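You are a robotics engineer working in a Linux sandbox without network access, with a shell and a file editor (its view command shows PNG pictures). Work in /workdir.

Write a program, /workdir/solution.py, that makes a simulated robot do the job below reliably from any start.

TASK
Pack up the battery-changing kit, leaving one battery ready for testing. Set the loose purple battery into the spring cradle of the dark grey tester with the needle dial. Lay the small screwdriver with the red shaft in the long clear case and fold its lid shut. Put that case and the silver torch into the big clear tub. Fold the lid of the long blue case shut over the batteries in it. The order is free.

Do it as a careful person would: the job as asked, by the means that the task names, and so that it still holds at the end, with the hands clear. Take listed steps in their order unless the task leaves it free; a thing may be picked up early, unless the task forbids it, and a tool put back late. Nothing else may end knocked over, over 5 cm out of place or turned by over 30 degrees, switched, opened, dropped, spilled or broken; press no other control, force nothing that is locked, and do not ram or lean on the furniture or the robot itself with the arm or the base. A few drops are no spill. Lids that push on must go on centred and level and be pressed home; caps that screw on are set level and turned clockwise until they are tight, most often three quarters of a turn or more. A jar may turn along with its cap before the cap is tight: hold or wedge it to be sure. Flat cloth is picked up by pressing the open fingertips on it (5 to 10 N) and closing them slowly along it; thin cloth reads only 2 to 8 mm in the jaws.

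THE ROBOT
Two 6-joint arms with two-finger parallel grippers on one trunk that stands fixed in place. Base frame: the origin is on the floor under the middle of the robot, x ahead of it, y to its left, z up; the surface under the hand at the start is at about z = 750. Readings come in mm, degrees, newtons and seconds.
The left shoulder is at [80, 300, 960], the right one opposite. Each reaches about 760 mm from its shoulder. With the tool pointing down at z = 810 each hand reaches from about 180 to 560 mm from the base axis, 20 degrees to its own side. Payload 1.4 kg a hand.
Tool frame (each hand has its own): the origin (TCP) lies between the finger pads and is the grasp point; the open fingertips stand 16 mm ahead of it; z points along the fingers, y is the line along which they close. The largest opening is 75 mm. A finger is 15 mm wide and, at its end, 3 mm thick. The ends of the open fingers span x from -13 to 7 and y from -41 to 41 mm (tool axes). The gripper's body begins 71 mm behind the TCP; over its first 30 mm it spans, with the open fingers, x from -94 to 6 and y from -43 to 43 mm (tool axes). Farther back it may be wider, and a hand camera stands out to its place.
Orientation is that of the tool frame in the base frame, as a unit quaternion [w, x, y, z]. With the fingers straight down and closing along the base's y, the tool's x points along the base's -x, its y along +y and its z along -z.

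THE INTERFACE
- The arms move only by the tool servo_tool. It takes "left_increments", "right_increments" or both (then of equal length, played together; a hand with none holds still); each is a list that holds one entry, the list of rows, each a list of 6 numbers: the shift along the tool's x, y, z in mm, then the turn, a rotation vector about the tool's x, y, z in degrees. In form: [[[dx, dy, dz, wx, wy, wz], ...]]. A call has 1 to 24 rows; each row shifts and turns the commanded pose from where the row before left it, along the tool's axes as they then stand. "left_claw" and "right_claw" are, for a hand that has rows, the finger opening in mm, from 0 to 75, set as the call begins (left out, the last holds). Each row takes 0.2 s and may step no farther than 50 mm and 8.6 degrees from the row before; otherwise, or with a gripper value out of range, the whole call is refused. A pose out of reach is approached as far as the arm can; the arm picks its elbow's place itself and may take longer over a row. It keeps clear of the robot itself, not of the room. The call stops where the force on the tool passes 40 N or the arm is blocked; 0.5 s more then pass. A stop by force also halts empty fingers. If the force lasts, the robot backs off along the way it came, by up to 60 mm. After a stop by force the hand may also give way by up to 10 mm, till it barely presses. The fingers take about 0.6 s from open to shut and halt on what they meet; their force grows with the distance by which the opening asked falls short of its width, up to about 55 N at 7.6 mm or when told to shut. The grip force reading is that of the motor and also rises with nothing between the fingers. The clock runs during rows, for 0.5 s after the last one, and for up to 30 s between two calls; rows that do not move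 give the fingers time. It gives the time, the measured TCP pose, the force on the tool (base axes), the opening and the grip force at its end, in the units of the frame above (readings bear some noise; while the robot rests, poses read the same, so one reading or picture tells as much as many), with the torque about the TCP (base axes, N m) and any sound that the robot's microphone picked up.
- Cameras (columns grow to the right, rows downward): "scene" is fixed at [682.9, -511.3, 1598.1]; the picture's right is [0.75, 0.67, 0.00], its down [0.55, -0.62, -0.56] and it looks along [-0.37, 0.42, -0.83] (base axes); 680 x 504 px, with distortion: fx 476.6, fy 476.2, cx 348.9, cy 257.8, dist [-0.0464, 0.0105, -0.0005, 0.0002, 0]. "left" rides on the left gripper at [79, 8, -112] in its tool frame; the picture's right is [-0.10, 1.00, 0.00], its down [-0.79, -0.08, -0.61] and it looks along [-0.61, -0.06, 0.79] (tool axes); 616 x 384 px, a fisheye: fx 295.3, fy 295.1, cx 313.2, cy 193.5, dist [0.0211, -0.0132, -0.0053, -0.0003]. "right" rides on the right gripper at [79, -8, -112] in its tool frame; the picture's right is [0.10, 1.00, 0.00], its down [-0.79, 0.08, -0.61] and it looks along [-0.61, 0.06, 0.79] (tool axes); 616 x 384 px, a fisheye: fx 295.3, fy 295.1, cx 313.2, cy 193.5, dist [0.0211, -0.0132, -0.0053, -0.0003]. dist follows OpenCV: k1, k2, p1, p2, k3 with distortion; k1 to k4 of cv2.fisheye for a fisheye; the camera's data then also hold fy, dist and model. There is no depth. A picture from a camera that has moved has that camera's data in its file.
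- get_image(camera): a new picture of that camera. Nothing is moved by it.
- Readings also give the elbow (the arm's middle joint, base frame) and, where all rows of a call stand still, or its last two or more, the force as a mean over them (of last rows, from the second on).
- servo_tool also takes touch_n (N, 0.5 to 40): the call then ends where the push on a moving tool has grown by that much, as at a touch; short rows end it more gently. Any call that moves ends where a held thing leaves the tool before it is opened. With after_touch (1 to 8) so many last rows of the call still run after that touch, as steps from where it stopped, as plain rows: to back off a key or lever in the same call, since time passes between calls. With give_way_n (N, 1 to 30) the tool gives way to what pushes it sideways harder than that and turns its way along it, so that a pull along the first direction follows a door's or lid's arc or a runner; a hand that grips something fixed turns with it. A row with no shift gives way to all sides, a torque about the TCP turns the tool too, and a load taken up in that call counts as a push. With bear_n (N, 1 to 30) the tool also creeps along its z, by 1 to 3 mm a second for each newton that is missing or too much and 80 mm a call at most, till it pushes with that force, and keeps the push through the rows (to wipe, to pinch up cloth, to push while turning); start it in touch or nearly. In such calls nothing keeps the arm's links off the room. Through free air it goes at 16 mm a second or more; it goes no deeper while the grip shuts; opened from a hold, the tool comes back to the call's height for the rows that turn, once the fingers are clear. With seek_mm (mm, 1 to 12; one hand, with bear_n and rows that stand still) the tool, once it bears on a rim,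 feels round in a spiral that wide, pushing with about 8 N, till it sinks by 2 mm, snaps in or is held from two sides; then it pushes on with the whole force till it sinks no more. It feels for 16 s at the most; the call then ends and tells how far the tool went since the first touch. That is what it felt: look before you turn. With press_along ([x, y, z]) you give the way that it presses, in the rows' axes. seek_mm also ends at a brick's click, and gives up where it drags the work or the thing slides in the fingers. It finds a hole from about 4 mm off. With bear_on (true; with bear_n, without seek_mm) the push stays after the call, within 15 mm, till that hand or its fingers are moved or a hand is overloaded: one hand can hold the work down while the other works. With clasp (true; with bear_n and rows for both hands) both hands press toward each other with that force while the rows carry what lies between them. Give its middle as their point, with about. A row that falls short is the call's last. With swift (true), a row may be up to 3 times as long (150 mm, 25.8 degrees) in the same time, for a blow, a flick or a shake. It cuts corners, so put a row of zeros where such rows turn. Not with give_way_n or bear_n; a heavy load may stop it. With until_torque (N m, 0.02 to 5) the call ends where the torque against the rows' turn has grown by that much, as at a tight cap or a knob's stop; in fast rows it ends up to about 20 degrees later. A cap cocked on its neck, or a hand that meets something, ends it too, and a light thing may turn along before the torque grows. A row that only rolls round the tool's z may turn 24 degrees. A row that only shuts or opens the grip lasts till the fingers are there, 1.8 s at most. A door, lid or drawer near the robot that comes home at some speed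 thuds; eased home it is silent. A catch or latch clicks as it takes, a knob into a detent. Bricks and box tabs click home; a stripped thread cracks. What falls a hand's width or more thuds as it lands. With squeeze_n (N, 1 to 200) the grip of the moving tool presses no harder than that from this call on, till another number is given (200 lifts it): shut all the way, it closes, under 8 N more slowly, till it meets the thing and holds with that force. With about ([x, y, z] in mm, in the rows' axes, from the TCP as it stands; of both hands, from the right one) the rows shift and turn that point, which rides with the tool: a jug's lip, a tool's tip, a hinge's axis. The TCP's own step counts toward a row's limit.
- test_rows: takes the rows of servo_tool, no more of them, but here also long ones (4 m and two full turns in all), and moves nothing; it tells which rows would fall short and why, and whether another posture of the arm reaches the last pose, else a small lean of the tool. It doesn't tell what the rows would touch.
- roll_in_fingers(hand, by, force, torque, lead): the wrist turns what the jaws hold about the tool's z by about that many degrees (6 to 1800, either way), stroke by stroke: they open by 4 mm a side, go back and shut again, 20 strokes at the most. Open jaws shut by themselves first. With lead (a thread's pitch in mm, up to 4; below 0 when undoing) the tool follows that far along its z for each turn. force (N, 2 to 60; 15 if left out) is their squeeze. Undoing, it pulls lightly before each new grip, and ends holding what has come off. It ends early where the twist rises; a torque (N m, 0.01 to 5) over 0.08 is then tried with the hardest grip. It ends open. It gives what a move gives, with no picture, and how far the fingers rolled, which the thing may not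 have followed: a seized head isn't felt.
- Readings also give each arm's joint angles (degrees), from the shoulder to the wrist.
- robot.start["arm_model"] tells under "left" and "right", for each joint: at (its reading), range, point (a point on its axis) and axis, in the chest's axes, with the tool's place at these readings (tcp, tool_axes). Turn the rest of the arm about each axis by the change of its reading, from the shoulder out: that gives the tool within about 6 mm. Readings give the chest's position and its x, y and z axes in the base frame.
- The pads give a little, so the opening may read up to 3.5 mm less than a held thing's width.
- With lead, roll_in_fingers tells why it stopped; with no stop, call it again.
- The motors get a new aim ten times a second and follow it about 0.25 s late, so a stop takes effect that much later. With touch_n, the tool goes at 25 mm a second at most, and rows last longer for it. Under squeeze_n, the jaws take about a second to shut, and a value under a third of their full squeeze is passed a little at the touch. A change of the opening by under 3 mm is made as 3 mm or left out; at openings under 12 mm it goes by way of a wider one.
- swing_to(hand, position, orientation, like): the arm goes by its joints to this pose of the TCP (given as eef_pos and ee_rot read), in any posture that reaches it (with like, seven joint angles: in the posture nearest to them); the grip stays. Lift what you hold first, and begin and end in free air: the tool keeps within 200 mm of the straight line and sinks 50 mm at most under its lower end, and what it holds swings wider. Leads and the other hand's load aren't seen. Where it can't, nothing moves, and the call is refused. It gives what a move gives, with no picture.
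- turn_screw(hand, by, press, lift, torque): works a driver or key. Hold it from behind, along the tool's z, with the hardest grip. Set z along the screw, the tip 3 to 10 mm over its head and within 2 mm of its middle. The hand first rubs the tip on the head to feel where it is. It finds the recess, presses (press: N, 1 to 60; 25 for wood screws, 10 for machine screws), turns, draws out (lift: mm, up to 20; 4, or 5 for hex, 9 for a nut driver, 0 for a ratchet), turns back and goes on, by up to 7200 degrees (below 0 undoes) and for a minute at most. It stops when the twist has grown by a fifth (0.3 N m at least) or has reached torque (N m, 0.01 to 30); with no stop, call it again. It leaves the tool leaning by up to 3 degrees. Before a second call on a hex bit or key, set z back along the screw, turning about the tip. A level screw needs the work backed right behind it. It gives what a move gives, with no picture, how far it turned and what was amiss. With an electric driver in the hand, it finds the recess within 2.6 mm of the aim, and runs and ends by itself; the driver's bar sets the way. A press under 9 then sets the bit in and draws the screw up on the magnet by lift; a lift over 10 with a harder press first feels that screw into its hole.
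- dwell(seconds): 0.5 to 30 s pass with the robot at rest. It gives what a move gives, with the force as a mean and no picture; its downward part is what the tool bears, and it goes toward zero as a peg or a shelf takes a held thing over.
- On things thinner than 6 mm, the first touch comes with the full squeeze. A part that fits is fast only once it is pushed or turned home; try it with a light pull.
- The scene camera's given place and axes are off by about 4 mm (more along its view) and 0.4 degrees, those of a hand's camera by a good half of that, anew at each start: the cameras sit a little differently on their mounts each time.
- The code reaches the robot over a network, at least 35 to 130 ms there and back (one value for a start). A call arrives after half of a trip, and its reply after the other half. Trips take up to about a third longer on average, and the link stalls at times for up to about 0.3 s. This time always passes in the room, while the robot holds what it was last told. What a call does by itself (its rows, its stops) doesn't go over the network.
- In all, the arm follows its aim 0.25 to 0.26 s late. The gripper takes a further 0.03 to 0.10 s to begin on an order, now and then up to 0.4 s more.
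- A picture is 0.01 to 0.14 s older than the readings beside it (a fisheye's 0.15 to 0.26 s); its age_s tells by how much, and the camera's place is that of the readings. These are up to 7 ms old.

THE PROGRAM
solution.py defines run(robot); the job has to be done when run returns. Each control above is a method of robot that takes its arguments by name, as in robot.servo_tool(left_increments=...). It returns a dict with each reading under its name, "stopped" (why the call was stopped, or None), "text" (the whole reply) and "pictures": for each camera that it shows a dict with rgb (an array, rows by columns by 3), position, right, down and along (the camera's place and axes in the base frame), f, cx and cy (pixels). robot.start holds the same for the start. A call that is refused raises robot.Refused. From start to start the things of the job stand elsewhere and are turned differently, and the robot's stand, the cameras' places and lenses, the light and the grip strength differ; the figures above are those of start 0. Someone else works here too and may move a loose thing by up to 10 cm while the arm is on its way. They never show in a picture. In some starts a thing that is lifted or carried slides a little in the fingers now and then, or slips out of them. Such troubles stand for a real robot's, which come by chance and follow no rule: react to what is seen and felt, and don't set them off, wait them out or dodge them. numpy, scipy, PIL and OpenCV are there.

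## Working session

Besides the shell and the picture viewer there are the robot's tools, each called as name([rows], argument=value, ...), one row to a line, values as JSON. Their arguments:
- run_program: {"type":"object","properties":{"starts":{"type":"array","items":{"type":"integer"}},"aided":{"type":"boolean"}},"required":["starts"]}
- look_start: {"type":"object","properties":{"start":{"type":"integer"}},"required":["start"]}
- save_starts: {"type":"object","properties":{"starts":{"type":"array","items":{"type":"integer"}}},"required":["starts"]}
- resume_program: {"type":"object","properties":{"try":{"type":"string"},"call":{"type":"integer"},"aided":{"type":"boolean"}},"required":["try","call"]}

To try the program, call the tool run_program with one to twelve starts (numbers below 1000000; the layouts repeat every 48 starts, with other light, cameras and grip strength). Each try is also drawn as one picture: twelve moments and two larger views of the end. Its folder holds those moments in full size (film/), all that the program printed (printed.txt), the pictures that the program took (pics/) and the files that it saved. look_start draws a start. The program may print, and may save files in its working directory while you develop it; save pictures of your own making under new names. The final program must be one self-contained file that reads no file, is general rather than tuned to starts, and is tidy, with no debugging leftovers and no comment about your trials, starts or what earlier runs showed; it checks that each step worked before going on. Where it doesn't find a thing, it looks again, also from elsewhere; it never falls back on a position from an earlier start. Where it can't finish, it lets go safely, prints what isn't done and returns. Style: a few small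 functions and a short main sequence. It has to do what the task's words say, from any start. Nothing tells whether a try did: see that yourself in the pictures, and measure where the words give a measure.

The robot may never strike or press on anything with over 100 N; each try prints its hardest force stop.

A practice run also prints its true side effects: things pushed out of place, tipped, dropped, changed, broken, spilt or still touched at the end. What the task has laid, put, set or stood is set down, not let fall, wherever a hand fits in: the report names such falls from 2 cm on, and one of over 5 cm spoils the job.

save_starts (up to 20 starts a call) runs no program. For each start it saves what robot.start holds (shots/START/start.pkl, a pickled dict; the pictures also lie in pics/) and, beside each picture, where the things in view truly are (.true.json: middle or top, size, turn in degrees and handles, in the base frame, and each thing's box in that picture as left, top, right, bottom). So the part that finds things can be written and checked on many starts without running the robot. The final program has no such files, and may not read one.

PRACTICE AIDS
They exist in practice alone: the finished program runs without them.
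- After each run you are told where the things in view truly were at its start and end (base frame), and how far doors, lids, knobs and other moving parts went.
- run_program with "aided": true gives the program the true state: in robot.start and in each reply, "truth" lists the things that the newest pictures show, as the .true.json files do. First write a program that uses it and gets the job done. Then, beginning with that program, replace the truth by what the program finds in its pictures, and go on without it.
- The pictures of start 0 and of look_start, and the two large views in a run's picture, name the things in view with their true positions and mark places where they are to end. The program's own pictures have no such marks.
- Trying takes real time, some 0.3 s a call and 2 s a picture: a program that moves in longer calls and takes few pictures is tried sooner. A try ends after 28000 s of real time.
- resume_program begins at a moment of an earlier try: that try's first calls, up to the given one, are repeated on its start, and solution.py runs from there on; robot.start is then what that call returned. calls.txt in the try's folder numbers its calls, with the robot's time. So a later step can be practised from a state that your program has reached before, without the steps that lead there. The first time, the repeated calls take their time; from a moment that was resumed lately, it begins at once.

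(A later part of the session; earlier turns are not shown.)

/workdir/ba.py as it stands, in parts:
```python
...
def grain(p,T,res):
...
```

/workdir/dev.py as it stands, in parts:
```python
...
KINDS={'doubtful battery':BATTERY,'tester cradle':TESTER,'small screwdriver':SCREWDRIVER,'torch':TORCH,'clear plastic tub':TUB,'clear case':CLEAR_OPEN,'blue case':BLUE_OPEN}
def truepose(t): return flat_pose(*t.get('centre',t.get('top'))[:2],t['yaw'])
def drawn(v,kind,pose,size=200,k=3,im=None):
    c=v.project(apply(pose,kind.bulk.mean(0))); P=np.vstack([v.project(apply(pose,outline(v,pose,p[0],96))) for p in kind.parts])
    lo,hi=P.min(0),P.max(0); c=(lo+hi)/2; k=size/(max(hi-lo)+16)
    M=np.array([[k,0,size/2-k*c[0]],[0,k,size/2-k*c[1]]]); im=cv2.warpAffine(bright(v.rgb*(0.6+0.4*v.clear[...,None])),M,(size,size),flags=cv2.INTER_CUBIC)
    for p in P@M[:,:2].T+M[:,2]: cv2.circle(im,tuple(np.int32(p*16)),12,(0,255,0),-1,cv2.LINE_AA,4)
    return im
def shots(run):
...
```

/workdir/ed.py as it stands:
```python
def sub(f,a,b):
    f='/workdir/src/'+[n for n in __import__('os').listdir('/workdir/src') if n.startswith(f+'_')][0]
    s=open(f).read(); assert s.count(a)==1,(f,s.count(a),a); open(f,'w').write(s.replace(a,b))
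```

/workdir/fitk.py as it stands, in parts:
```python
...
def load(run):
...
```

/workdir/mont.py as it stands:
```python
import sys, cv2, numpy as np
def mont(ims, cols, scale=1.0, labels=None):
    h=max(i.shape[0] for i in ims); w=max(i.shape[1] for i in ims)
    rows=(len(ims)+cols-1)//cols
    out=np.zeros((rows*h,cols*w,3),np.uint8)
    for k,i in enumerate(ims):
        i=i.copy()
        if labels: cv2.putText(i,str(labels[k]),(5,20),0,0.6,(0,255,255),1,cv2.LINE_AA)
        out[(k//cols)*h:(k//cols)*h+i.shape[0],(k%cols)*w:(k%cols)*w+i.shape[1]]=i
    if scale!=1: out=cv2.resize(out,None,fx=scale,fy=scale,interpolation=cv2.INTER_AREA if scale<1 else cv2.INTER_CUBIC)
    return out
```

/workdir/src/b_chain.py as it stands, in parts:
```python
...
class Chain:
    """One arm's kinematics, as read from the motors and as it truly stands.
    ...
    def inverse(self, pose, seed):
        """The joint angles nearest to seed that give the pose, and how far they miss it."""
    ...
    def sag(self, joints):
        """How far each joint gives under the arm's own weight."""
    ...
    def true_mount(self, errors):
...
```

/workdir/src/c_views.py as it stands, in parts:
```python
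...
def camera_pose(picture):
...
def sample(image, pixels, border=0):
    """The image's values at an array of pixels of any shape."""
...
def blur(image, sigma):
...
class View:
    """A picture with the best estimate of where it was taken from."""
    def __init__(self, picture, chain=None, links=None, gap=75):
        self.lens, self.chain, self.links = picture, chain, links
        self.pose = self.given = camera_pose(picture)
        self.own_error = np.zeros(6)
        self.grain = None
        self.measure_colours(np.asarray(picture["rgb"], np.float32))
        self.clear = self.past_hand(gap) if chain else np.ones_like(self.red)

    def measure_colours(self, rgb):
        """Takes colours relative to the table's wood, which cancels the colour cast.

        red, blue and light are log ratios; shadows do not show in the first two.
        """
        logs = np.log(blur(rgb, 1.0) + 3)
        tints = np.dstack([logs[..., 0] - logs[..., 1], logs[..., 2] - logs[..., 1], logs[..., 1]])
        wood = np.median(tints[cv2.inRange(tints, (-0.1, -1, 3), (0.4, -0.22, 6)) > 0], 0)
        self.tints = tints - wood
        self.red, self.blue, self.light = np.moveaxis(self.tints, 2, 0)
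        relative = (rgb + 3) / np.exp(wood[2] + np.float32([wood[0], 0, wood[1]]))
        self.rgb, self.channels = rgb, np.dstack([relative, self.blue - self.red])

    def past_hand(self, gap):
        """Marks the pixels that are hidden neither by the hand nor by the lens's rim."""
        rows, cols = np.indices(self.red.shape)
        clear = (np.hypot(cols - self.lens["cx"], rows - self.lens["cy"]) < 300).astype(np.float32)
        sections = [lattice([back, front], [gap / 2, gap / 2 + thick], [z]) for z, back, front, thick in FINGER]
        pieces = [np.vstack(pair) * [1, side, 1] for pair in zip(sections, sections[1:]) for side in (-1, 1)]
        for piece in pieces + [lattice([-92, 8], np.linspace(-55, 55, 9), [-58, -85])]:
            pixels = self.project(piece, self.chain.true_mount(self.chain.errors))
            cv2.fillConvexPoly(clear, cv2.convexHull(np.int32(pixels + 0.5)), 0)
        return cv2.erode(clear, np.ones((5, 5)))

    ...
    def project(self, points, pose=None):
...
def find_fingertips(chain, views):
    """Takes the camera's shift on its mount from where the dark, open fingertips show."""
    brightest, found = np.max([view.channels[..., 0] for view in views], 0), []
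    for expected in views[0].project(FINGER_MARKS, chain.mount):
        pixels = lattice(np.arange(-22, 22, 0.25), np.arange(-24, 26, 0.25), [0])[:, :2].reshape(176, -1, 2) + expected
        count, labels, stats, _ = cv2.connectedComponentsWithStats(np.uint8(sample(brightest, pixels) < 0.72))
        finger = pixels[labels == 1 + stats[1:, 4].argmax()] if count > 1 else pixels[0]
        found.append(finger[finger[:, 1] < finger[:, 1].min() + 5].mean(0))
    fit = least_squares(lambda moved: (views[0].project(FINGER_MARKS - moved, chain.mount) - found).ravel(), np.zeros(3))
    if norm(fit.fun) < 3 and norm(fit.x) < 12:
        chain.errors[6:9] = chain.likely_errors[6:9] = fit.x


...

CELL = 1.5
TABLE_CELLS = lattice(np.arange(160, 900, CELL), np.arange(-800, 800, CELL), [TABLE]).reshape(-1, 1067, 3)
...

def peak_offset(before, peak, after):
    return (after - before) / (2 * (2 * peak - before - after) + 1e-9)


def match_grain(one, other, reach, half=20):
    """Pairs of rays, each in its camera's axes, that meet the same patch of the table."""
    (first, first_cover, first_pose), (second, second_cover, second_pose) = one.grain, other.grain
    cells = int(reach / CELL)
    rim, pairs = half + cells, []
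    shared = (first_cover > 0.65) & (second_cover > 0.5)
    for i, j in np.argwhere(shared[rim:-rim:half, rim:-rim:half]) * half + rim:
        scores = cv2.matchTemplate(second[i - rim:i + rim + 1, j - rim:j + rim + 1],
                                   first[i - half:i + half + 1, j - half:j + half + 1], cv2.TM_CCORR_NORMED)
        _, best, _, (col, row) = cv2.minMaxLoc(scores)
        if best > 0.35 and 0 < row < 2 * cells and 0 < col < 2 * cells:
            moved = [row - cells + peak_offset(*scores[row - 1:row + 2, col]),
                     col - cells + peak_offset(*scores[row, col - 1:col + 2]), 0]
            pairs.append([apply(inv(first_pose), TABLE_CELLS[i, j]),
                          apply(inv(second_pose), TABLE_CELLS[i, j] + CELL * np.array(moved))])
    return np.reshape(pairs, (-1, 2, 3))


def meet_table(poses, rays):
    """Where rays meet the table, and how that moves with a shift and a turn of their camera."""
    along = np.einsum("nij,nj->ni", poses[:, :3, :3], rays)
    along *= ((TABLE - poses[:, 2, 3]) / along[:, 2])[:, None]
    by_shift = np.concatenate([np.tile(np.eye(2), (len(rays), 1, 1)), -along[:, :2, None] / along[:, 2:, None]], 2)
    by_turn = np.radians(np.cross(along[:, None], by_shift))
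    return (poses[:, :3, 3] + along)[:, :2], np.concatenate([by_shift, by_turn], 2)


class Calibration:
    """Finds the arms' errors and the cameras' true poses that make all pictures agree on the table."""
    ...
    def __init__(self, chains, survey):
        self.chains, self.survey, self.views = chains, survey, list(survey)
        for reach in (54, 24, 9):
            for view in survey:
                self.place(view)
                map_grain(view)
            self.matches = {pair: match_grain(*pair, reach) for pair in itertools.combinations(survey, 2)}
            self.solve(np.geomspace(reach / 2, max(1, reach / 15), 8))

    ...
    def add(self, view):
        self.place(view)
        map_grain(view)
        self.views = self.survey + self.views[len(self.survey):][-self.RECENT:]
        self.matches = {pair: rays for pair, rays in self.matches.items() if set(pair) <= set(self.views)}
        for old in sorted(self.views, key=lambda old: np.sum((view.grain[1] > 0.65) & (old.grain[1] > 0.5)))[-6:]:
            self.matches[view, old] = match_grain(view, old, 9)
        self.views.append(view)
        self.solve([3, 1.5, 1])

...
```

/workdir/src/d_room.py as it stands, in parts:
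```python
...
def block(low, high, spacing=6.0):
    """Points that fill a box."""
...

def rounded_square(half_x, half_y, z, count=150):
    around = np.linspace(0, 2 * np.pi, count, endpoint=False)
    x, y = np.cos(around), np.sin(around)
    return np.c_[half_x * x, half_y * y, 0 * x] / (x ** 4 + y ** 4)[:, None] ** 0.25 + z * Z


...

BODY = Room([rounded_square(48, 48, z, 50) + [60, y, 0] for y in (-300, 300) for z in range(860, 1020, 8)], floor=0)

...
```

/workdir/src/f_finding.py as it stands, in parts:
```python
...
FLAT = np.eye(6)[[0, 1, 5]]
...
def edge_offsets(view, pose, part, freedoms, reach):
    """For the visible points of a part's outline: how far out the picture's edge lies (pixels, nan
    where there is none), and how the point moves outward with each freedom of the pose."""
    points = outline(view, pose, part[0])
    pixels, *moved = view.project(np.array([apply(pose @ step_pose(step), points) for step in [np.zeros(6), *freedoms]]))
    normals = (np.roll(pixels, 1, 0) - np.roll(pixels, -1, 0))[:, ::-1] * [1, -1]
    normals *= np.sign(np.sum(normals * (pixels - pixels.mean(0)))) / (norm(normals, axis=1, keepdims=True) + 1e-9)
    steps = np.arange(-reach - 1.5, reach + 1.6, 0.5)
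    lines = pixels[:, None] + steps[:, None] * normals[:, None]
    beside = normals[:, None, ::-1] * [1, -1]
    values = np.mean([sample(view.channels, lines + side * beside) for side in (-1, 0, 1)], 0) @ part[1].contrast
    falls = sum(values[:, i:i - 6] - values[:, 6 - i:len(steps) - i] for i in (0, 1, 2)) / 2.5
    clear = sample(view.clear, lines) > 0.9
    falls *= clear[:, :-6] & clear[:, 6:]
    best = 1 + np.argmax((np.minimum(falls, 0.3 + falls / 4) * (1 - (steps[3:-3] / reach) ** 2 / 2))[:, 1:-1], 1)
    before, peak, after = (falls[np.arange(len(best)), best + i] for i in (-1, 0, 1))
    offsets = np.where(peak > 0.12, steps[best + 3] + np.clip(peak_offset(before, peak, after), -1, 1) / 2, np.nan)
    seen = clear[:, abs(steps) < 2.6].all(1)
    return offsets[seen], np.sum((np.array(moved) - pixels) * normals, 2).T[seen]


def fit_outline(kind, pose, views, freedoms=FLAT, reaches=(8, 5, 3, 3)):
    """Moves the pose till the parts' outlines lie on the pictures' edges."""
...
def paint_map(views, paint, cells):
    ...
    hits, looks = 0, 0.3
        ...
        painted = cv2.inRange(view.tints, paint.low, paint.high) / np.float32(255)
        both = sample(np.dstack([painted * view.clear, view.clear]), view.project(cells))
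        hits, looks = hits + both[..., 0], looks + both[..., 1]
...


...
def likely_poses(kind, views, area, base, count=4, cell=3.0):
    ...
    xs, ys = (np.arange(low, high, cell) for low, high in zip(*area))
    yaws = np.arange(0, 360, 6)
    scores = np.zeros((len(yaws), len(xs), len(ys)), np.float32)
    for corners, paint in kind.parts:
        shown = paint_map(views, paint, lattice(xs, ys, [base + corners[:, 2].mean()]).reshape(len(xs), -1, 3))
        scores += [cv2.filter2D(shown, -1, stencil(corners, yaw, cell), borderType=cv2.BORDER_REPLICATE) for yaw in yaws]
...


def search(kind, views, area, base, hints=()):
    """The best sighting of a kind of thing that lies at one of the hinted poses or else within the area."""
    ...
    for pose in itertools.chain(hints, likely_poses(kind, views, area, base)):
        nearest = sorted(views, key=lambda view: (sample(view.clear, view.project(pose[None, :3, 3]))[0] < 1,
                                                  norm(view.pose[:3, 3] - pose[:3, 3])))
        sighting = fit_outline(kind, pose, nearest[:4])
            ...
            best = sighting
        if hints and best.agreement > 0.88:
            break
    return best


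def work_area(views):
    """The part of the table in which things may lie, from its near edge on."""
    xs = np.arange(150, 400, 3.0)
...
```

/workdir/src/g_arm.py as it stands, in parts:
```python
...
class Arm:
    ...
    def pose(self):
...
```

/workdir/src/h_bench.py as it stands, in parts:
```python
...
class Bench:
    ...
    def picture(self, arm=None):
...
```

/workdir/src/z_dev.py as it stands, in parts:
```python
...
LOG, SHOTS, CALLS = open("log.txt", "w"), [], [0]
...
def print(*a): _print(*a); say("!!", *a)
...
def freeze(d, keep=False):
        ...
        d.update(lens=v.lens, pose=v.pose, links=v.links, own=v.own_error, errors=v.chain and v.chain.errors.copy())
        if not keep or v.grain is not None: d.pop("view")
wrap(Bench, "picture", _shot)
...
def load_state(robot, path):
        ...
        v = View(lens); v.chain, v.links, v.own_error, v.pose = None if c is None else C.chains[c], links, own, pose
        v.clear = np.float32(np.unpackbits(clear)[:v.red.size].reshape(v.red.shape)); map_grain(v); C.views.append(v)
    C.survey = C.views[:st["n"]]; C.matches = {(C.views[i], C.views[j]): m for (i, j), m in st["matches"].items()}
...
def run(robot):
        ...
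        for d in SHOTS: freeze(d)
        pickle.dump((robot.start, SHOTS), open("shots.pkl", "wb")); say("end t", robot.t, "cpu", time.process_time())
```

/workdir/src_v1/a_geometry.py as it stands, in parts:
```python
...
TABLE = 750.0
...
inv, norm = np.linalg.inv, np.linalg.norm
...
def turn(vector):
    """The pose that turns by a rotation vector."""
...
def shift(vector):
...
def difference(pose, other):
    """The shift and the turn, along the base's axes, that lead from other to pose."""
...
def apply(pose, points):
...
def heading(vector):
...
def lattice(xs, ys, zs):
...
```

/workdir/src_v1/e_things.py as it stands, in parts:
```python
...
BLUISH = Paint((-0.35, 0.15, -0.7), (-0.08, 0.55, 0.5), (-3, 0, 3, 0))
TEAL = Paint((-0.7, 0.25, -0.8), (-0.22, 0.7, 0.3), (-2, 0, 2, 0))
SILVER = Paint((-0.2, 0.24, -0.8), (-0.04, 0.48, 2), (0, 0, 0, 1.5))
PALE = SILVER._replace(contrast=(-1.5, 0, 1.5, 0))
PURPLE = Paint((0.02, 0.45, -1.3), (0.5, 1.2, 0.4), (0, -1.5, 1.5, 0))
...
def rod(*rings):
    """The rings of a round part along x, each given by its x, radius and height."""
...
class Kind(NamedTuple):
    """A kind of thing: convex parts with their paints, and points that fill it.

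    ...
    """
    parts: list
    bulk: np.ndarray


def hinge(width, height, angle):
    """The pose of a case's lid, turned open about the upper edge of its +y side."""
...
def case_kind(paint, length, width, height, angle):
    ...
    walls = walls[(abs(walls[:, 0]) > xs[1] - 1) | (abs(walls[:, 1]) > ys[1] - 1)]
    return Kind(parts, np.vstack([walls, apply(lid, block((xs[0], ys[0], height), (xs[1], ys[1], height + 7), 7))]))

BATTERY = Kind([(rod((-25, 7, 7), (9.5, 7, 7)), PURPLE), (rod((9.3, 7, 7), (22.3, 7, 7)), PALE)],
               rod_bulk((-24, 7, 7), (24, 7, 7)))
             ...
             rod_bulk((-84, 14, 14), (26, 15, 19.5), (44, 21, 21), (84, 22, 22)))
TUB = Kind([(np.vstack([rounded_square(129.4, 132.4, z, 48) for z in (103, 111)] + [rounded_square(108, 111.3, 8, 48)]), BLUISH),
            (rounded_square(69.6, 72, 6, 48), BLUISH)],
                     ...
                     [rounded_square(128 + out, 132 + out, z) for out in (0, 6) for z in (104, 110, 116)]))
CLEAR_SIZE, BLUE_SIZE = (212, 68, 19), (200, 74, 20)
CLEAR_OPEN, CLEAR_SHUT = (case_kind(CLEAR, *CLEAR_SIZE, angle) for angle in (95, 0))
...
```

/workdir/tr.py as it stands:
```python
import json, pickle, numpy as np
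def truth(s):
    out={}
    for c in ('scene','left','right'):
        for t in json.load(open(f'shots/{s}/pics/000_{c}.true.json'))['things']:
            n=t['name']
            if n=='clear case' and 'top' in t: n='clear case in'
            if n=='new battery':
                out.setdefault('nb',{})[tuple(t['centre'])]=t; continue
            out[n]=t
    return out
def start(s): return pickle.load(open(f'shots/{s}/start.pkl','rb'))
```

```bash
cd /workdir && cp -r src src_v2 && cat > p1.py <<'EOF'
from ed import sub
sub('c','''        self.measure_colours(np.asarray(picture["rgb"], np.float32))
        self.clear = self.past_hand(gap) if chain else np.ones_like(self.red)

    def measure_colours(self, rgb):
        """Takes colours relative to the table's wood, which cancels the colour cast.

        red, blue and light are log ratios; shadows do not show in the first two.
        """
        logs = np.log(blur(rgb, 1.0) + 3)
''','''        self.measure_colours()
        self.clear = self.past_hand(gap) if chain else np.ones(self.red.shape, np.uint8)

    def measure_colours(self):
        """Takes colours relative to the table's wood, which cancels the colour cast.

        The tints red, blue and light are log ratios; shadows do not show in the first two.
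        """
        logs = np.log(blur(np.float32(self.rgb), 1.0) + 3)
''')
sub('c','''        relative = (rgb + 3) / np.exp(wood[2] + np.float32([wood[0], 0, wood[1]]))
        self.rgb, self.channels = rgb, np.dstack([relative, self.blue - self.red])
''','''        self.gain = np.exp(-wood[2] - np.array([wood[0], 0, wood[1]]))

    def channels(self, pixels):
        """The relative red, green and blue at the pixels, then the three tints."""
        return np.concatenate([self.gain * (3.0 + sample(self.rgb, pixels)), sample(self.tints, pixels)], -1)

    def shows(self, pixels):
        return sample(np.float32(self.clear), pixels) > 0.9
''')
sub('c','''        self.lens, self.chain, self.links = picture, chain, links
''','''        self.lens, self.rgb, self.chain, self.links = picture, np.asarray(picture["rgb"], np.uint8), chain, links
''')
sub('c','< 300).astype(np.float32)','< 300).astype(np.uint8)')
sub('c','''    brightest, found = np.max([view.channels[..., 0] for view in views], 0), []
''','''    found = []
''')
sub('c','''        count, labels, stats, _ = cv2.connectedComponentsWithStats(np.uint8(sample(brightest, pixels) < 0.72))
''','''        brightest = np.max([view.channels(pixels)[..., 0] for view in views], 0)
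        count, labels, stats, _ = cv2.connectedComponentsWithStats(np.uint8(brightest < 0.72))
''')
s=open('/workdir/src/c_views.py').read()
a,b=s.index('CELL = 1.5'),s.index('def peak_offset')
s=s[:a]+'''CELL, PATCH = 1.5, 20       # the table's map has cells of that size, and a patch reaches that many cells round its middle
MAP_CORNER = np.array([160, -800, TABLE])
MAP_KNOTS = (MAP_CORNER + CELL * lattice(np.arange(1.5, 496, 4), np.arange(1.5, 1068, 4), [0])).reshape(124, -1, 3)


class Grain(NamedTuple):
    """The wood's fine pattern on the table's map, the share of each patch that it covers, and the pose it was laid out from."""
    pattern: np.ndarray
    cover: np.ndarray
    pose: np.ndarray


def map_grain(view):
    """Lays a view's grain out on the table's map, leaving out things and shadows' edges."""
    grey = np.log(view.rgb.mean(2, dtype=np.float32) + 8)
    smooth = blur(grey, 2.0)
    edge = np.hypot(cv2.Sobel(smooth, -1, 1, 0), cv2.Sobel(smooth, -1, 0, 1)) / 8 > 0.025
    wood = (abs(blur(view.red, 1.5)) < 0.16) & (abs(blur(view.blue, 1.5) + 0.18) < 0.3) & (view.light > -1.3)
    wood = cv2.erode((wood & ~edge) * view.clear, np.ones((5, 5)))
    slant = norm((MAP_KNOTS - view.pose[:3, 3])[..., :2], axis=-1) / (view.pose[2, 3] - TABLE)
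    pixels, slant = (cv2.resize(np.float32(knots), None, fx=4, fy=4) for knots in (view.project(MAP_KNOTS), slant))
    mask = np.float32((sample(np.float32(wood), pixels) > 0.9) & (slant < 2))
    values = sample(grey, pixels) * mask
    fine, coarse = (blur(values, s / CELL) / (blur(mask, s / CELL) + 1e-4) for s in (1.3, 6))
    cover = cv2.blur(mask, (2 * PATCH + 1,) * 2)[::PATCH, ::PATCH].copy()
    view.grain = Grain(np.int8(100 * np.tanh((fine - coarse) / 0.025) * mask), cover, view.pose)


'''+s[b:]
a,b=s.index('def match_grain'),s.index('def meet_table')
s=s[:a]+'''def shared_patches(one, other):
    return np.argwhere((one.cover > 0.65) & (other.cover > 0.5)) * PATCH


def match_grain(one, other, reach):
    """Pairs of rays, each in its camera's axes, that meet the same patch of the table."""
    def cut(grain, middle, half):
        return np.float32(grain.pattern[middle[0] - half:middle[0] + half + 1, middle[1] - half:middle[1] + half + 1])

    cells, pairs = int(reach / CELL), []
    for middle in shared_patches(one, other):
        if np.any(middle < PATCH + cells) or np.any(middle + PATCH + cells >= one.pattern.shape):
            continue
        scores = cv2.matchTemplate(cut(other, middle, PATCH + cells), cut(one, middle, PATCH), cv2.TM_CCORR_NORMED)
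        _, best, _, (col, row) = cv2.minMaxLoc(scores)
        if best > 0.35 and 0 < row < 2 * cells and 0 < col < 2 * cells:
            moved = [row - cells + peak_offset(*scores[row - 1:row + 2, col]),
                     col - cells + peak_offset(*scores[row, col - 1:col + 2])]
            pairs.append([apply(inv(one.pose), MAP_CORNER + CELL * np.r_[middle, 0]),
                          apply(inv(other.pose), MAP_CORNER + CELL * np.r_[middle + moved, 0])])
    return np.reshape(pairs, (-1, 2, 3))


'''+s[b:]
open('/workdir/src/c_views.py','w').write(s)
sub('c','{pair: match_grain(*pair, reach) for pair in itertools.combinations(survey, 2)}','{(a, b): match_grain(a.grain, b.grain, reach) for a, b in itertools.combinations(survey, 2)}')
sub('c','np.sum((view.grain[1] > 0.65) & (old.grain[1] > 0.5)))[-6:]','len(shared_patches(view.grain, old.grain)))[-6:]')
sub('c','match_grain(view, old, 9)','match_grain(view.grain, old.grain, 9)')
sub('f','''    values = np.mean([sample(view.channels, lines + side * beside) for side in (-1, 0, 1)], 0) @ part[1].contrast
''','''    values = view.channels(np.array([lines - beside, lines, lines + beside])).mean(0) @ part[1].contrast
''')
sub('f','clear = sample(view.clear, lines) > 0.9','clear = view.shows(lines)')
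sub('f','np.dstack([painted * view.clear, view.clear])','np.dstack([painted * view.clear, view.clear])')
sub('f','(sample(view.clear, view.project(pose[None, :3, 3]))[0] < 1,\n                                                  norm(view.pose[:3, 3] - pose[:3, 3]))','(not view.shows(view.project(pose[:3, 3])), norm(view.pose[:3, 3] - pose[:3, 3]))')
s=open('/workdir/src/e_things.py').read()
import re
s=s.replace('(0, 0, 0, 1.5))','(0, 0, 0, -1.5, 1.5, 0))')
s=re.sub(r'(\((?:-?[\d.]+, ){3}0)\)\)',r'\1, 0, 0))',s)
open('/workdir/src/e_things.py','w').write(s)
sub('e','''    parts: list
    bulk: np.ndarray
''','''    parts: list
    bulk: np.ndarray
    symmetry: int = 360     # the turn after which it looks the same
    marks: list = None      # level patches of paint to spot it by, where its parts won't do
''')
sub('e','''    return Kind(parts, np.vstack([walls, apply(lid, block((xs[0], ys[0], height), (xs[1], ys[1], height + 7), 7))]))''',
'''    bulk = np.vstack([walls, apply(lid, block((xs[0], ys[0], height), (xs[1], ys[1], height + 7), 7))])
    return Kind(parts, bulk, 360 if angle else 180)''')
s=open('/workdir/src/e_things.py').read()
a,b=s.index('TUB = Kind'),s.index('CLEAR_SIZE,')
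s=s[:a]+'''TUB = Kind([(np.vstack([rounded_square(131, 103), rounded_square(131, 111), rounded_square(109.6, 8)]), BLUISH),
            (rounded_square(70.8, 6), BLUISH)],
           np.vstack([rounded_square(104 + z / 6.5, z, 150) for z in range(8, 117, 6)] +
                     [rounded_square(half, z, 150) for half in (129, 136) for z in (104, 110, 116)]),
           90, [(rounded_square(108, 6), BLUISH), (rounded_square(131, 107), BLUISH)])
'''+s[b:]
open('/workdir/src/e_things.py','w').write(s)
sub('d','def rounded_square(half_x, half_y, z, count=150):','def rounded_square(half, z, count=48):')
sub('d','np.c_[half_x * x, half_y * y, 0 * x]','half * np.c_[x, y, 0 * x]')
sub('d','rounded_square(48, 48, z, 50)','rounded_square(48, z)')
sub('f','for corners, paint in kind.parts:\n        shown','for corners, paint in kind.marks or kind.parts:\n        shown')
sub('f','yaws = np.arange(0, 360, 6)','yaws = np.arange(0, kind.symmetry, 6)')
sub('f','''        if hints and best.agreement > 0.88:
            break
    return best
''','''        if hints and best.agreement > 0.88:
            break
    if hints:
        turns = round(heading((inv(best.pose) @ hints[0])[:3, 0]) / kind.symmetry)
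        best = best._replace(pose=best.pose @ turn(turns * kind.symmetry * Z))
    return best
''')
sub('z','v.clear = np.float32(np.unpackbits','v.clear = np.uint8(np.unpackbits')
sub('z','if not keep or v.grain is not None: d.pop("view")','if not keep or v.grain is not None or len(SHOTS) > 12: d.pop("view")')
sub('z','"cpu", time.process_time())','"cpu", time.process_time(), "MB", __import__("resource").getrusage(0).ru_maxrss // 1024)')
EOF
python3 p1.py && grep -n "= Paint\|_replace" src/e_things.py && cat > t41.py <<'EOF'
from dev import *
import resource
def resurvey(run):
    st,S=pickle.load(open(run+'/shots.pkl','rb')); ch={h:Chain(st,h) for h in ('left','right')}; V=[]
    for k,h in enumerate(('right','left')):
        q=np.array(st[h+'_joint angles'])[ch[h].used]; q=ch[h].inverse(camera_pose(st['pictures'][h])@inv(ch[h].mount),q)[0]
        own=[View(st['pictures'][h],ch[h],q+ch[h].sag(q))]+[View(s['lens'],ch[h],s['links']) for s in S[5*k:5*k+5]]
        find_fingertips(ch[h],own); V+=own
    V.append(View(S[10]['lens'])); C=Calibration(list(ch.values()),V); return ch,V,C,S
if __name__=='__main__':
  for n in (5,6,9,14):
    t=time.time(); ch,V,C,S=resurvey('runs/015_start%d'%n); t1=time.time(); area=work_area(V); T=truth(n)
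    print(n,'%.1fs'%(t1-t),'vs old',np.abs([difference(v.pose,s['pose'])[:3] for v,s in zip(V[1:6]+V[7:],S)]).max(0),end=' ')
    for name,k in KINDS.items():
        r=search(k,V,area,TABLE); d=difference(r.pose,truepose(T[name])); print('%s %.0f %.0f %.0f %.2f;'%(name.split()[-1][:4],d[0],d[1],(d[5]+k.symmetry/2)%k.symmetry-k.symmetry/2,r.agreement),end=' ')
    print('%.1fs'%(time.time()-t1),resource.getrusage(0).ru_maxrss//1024)
EOF
sed -i 's/bright(v.rgb\*(0.6/bright(np.float32(v.rgb)*(0.6/' dev.py; python3 t41.py
```

```text
10:WOOD = Paint((-0.16, -0.4, -1.3), (0.16, 0.12, 0.6), ())
11:CLEAR = Paint((-0.13, 0.12, -0.6), (0.0, 0.4, 0.7), (-3, -1, 4, 0, 0, 0))
12:BLUISH = Paint((-0.35, 0.15, -0.7), (-0.08, 0.55, 0.5), (-3, 0, 3, 0, 0, 0))
13:TEAL = Paint((-0.7, 0.25, -0.8), (-0.22, 0.7, 0.3), (-2, 0, 2, 0, 0, 0))
14:SILVER = Paint((-0.2, 0.24, -0.8), (-0.04, 0.48, 2), (0, 0, 0, -1.5, 1.5, 0))
15:PALE = SILVER._replace(contrast=(-1.5, 0, 1.5, 0, 0, 0))
16:PURPLE = Paint((0.02, 0.45, -1.3), (0.5, 1.2, 0.4), (0, -1.5, 1.5, 0, 0, 0))
17:WHITE = Paint((-0.25, 0.2, -0.2), (0.05, 0.5, 2), (0.3, 0.4, 0.3, 0, 0, 0))
18:RED = Paint((0.25, -0.15, -1.6), (2, 0.5, 0.2), (2, -2, 0, 0, 0, 0))
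19:SLATE = Paint((-0.7, 0.3, -2.2), (-0.1, 1.0, -0.35), (-1, -0.5, 0.5, 0, 0, 0))
20:YELLOW = Paint((-0.1, -2, -0.8), (0.5, -0.3, 1), (1, 0.5, -1.5, 0, 0, 0))
5 3.4s vs old [0.53 0.21 0.42] batt -2 -1 1 0.79; crad -3 -2 -0 0.93; scre -3 -2 -0 0.96; torc -5 -3 1 0.67; tub -8 -1 -1 0.74; case -3 -2 -0 0.84; case -5 -3 -0 0.85; 5.1s 346
6 3.4s vs old [0.43 0.33 0.34] batt -6 0 1 0.82; crad -7 -0 -1 0.96; scre -6 1 -1 0.93; torc -7 -0 0 0.77; tub -9 -4 -1 0.67; case -7 -0 -0 0.72; case -7 -1 0 0.78; 5.1s 401
9 3.5s vs old [0.18 0.52 0.62] batt 0 3 1 0.79; crad -2 -1 -0 0.90; scre -3 -3 1 0.97; torc -3 -0 1 0.69; tub -4 -0 0 0.66; case -3 -1 -0 0.89; case -2 -2 -0 0.76; 5.0s 401
14 3.6s vs old [0.38 1.19 1.32] batt -4 -5 -1 0.76; crad -6 -4 -1 0.94; scre -7 -3 -0 0.96; torc -8 -7 0 0.76; tub -9 -8 1 0.68; case -6 -4 -0 0.76; case -8 -6 -0 0.75; 5.7s 401
```

```bash
cd /workdir && cat > t42.py <<'EOF'
from dev import *
from t41 import resurvey
# dataset: (view, pose guess, freedoms, tag)
D=[]
for run in ['015_start5','015_start6','015_start9','015_start14','012_start0','012_start1']:
    get,S=shots('runs/'+run)
    for i,s in enumerate(S):
        if i<11 or not s['side']: continue
        v=None
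        if s['held']=='battery':
            v=get(i); tool=v.pose@inv(v.chain.true_mount(v.chain.errors)); D.append((v,tool@s['hold']@shift(-7*Z),'hand',run,i))
        elif s['things']['battery'] is not None and not s['held']:
            P=s['things']['battery']
            if norm(P[:3,3]-s['pose'][:3,3])<300:
                v=get(i)
                if v.shows(v.project(P[:3,3]+7*Z)): D.append((v,P,'table' if P[2,3]<752 else 'cradle',run,i))
pickle.dump([(v.lens,v.pose,v.clear,P,*r) for v,P,*r in D],open('bat.pkl','wb')); print([d[2] for d in D])
EOF
python3 t42.py; cat > t43.py <<'EOF'
from dev import *
D=[]
for lens,pose,clear,P,tag,run,i in pickle.load(open('bat.pkl','rb')):
    v=View(lens); v.pose,v.clear=pose,clear; D.append((v,P,tag,run,i))
def kind(c1,c2,x=(-25,9.5,9.3,22.3)): return Kind([(rod((x[0],7,7),(x[1],7,7)),PURPLE._replace(contrast=c1)),(rod((x[2],7,7),(x[3],7,7)),PALE._replace(contrast=c2))],BATTERY.bulk)
if __name__=='__main__':
  for c1 in [PURPLE.contrast,(0,0,0,1,1,0),(0,0,0,1.2,.6,0),(1,-2,1,0,0,0),(.7,-1.4,.7,.5,.5,0)]:
    for c2 in [PALE.contrast,(0,0,1,0,0,0),(0,.6,.4,0,0,0),(0,.5,0,-.7,0,0),(0,.6,0,-.5,.4,0)]:
        k=kind(c1,c2); R={}
        for v,P,tag,run,i in D:
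            r=fit_outline(k,P,[v],FLAT if tag!='hand' else np.eye(6)[[0,1,5]],(12,8,5,3,3)); R.setdefault(tag,[]).append(r.agreement)
        print(c1[:5],c2[:5],*['%s %.2f %.2f'%(t,np.mean(a),np.percentile(a,15)) for t,a in sorted(R.items())])
EOF
python3 t43.py
```

```text
['table', 'table', 'hand', 'hand', 'cradle', 'cradle', 'table', 'table', 'hand', 'table', 'table', 'table', 'hand', 'hand', 'cradle', 'cradle', 'table', 'table', 'hand', 'hand', 'cradle', 'cradle', 'cradle', 'table', 'table', 'hand', 'hand', 'cradle', 'cradle', 'cradle', 'cradle', 'table', 'table', 'hand', 'table', 'table', 'table', 'table', 'table', 'table', 'table', 'table', 'hand', 'hand', 'cradle', 'cradle', 'cradle']
(0, -1.5, 1.5, 0, 0) (-1.5, 0, 1.5, 0, 0) cradle 0.68 0.53 hand 0.32 0.25 table 0.74 0.62
(0, -1.5, 1.5, 0, 0) (0, 0, 1, 0, 0) cradle 0.73 0.55 hand 0.33 0.26 table 0.75 0.63
(0, -1.5, 1.5, 0, 0) (0, 0.6, 0.4, 0, 0) cradle 0.72 0.52 hand 0.32 0.26 table 0.73 0.61
(0, -1.5, 1.5, 0, 0) (0, 0.5, 0, -0.7, 0) cradle 0.70 0.48 hand 0.29 0.21 table 0.70 0.53
(0, -1.5, 1.5, 0, 0) (0, 0.6, 0, -0.5, 0.4) cradle 0.70 0.50 hand 0.29 0.20 table 0.71 0.55
(0, 0, 0, 1, 1) (-1.5, 0, 1.5, 0, 0) cradle 0.58 0.45 hand 0.29 0.24 table 0.72 0.65
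(0, 0, 0, 1, 1) (0, 0, 1, 0, 0) cradle 0.62 0.50 hand 0.29 0.23 table 0.72 0.59
(0, 0, 0, 1, 1) (0, 0.6, 0.4, 0, 0) cradle 0.60 0.50 hand 0.26 0.21 table 0.71 0.56
(0, 0, 0, 1, 1) (0, 0.5, 0, -0.7, 0) cradle 0.59 0.40 hand 0.25 0.19 table 0.67 0.54
(0, 0, 0, 1, 1) (0, 0.6, 0, -0.5, 0.4) cradle 0.58 0.47 hand 0.25 0.19 table 0.69 0.55
(0, 0, 0, 1.2, 0.6) (-1.5, 0, 1.5, 0, 0) cradle 0.58 0.44 hand 0.30 0.24 table 0.70 0.66
(0, 0, 0, 1.2, 0.6) (0, 0, 1, 0, 0) cradle 0.61 0.50 hand 0.29 0.24 table 0.71 0.56
(0, 0, 0, 1.2, 0.6) (0, 0.6, 0.4, 0, 0) cradle 0.60 0.47 hand 0.27 0.20 table 0.69 0.55
(0, 0, 0, 1.2, 0.6) (0, 0.5, 0, -0.7, 0) cradle 0.57 0.41 hand 0.23 0.17 table 0.65 0.49
(0, 0, 0, 1.2, 0.6) (0, 0.6, 0, -0.5, 0.4) cradle 0.57 0.46 hand 0.25 0.18 table 0.67 0.53
(1, -2, 1, 0, 0) (-1.5, 0, 1.5, 0, 0) cradle 0.67 0.50 hand 0.30 0.24 table 0.73 0.63
(1, -2, 1, 0, 0) (0, 0, 1, 0, 0) cradle 0.70 0.55 hand 0.30 0.23 table 0.75 0.64
(1, -2, 1, 0, 0) (0, 0.6, 0.4, 0, 0) cradle 0.72 0.54 hand 0.29 0.22 table 0.72 0.62
(1, -2, 1, 0, 0) (0, 0.5, 0, -0.7, 0) cradle 0.67 0.45 hand 0.25 0.19 table 0.70 0.53
(1, -2, 1, 0, 0) (0, 0.6, 0, -0.5, 0.4) cradle 0.69 0.50 hand 0.28 0.22 table 0.71 0.55
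(0.7, -1.4, 0.7, 0.5, 0.5) (-1.5, 0, 1.5, 0, 0) cradle 0.68 0.50 hand 0.30 0.24 table 0.73 0.61
(0.7, -1.4, 0.7, 0.5, 0.5) (0, 0, 1, 0, 0) cradle 0.73 0.56 hand 0.31 0.26 table 0.75 0.62
(0.7, -1.4, 0.7, 0.5, 0.5) (0, 0.6, 0.4, 0, 0) cradle 0.72 0.55 hand 0.30 0.22 table 0.72 0.61
(0.7, -1.4, 0.7, 0.5, 0.5) (0, 0.5, 0, -0.7, 0) cradle 0.69 0.48 hand 0.26 0.20 table 0.70 0.55
(0.7, -1.4, 0.7, 0.5, 0.5) (0, 0.6, 0, -0.5, 0.4) cradle 0.70 0.49 hand 0.26 0.19 table 0.71 0.55
```

```bash
cd /workdir; ls; wc -l src/*
```

```text
ba.py
bat.pkl
bl.sh
boxcal.py
build.py
dev.py
e1.py
e2.py
e3.py
e4.py
ed.py
ex1.py
ex2.py
ex3.py
ex4.py
ex_base.py
fake.py
fit2.py
fitk.py
geo.py
kin.py
lg.sh
mont.py
o1.txt
o2.txt
orth.py
p005_0.pkl
p005_12.pkl
p005_7.pkl
p006.pkl
p1.py
par.sh
pics
reba.py
runs
shapefit.py
shots
solution.py
src
src_v1
src_v2
start0
t1.py
t10.py
t11.py
t12.py
t13.py
t14.py
t15.py
t16.py
t17.py
t18.py
t19.py
t2.py
t20.py
t21.py
t22.py
t3.py
t30.py
t31.py
t32.py
t33.py
t34.py
t35.py
t36.py
t37.py
t38.py
t39.py
t4.py
t40.py
t41.py
t42.py
t43.py
t5.py
t6.py
t7.py
t8.py
t9.py
tr.py
v
   95 src/a_geometry.py
  106 src/b_chain.py
  226 src/c_views.py
  145 src/d_room.py
   91 src/e_things.py
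  118 src/f_finding.py
  136 src/g_arm.py
  153 src/h_bench.py
  175 src/i_carry.py
  180 src/j_steps.py
   22 src/k_main.py
  117 src/z_dev.py
 1564 total
```

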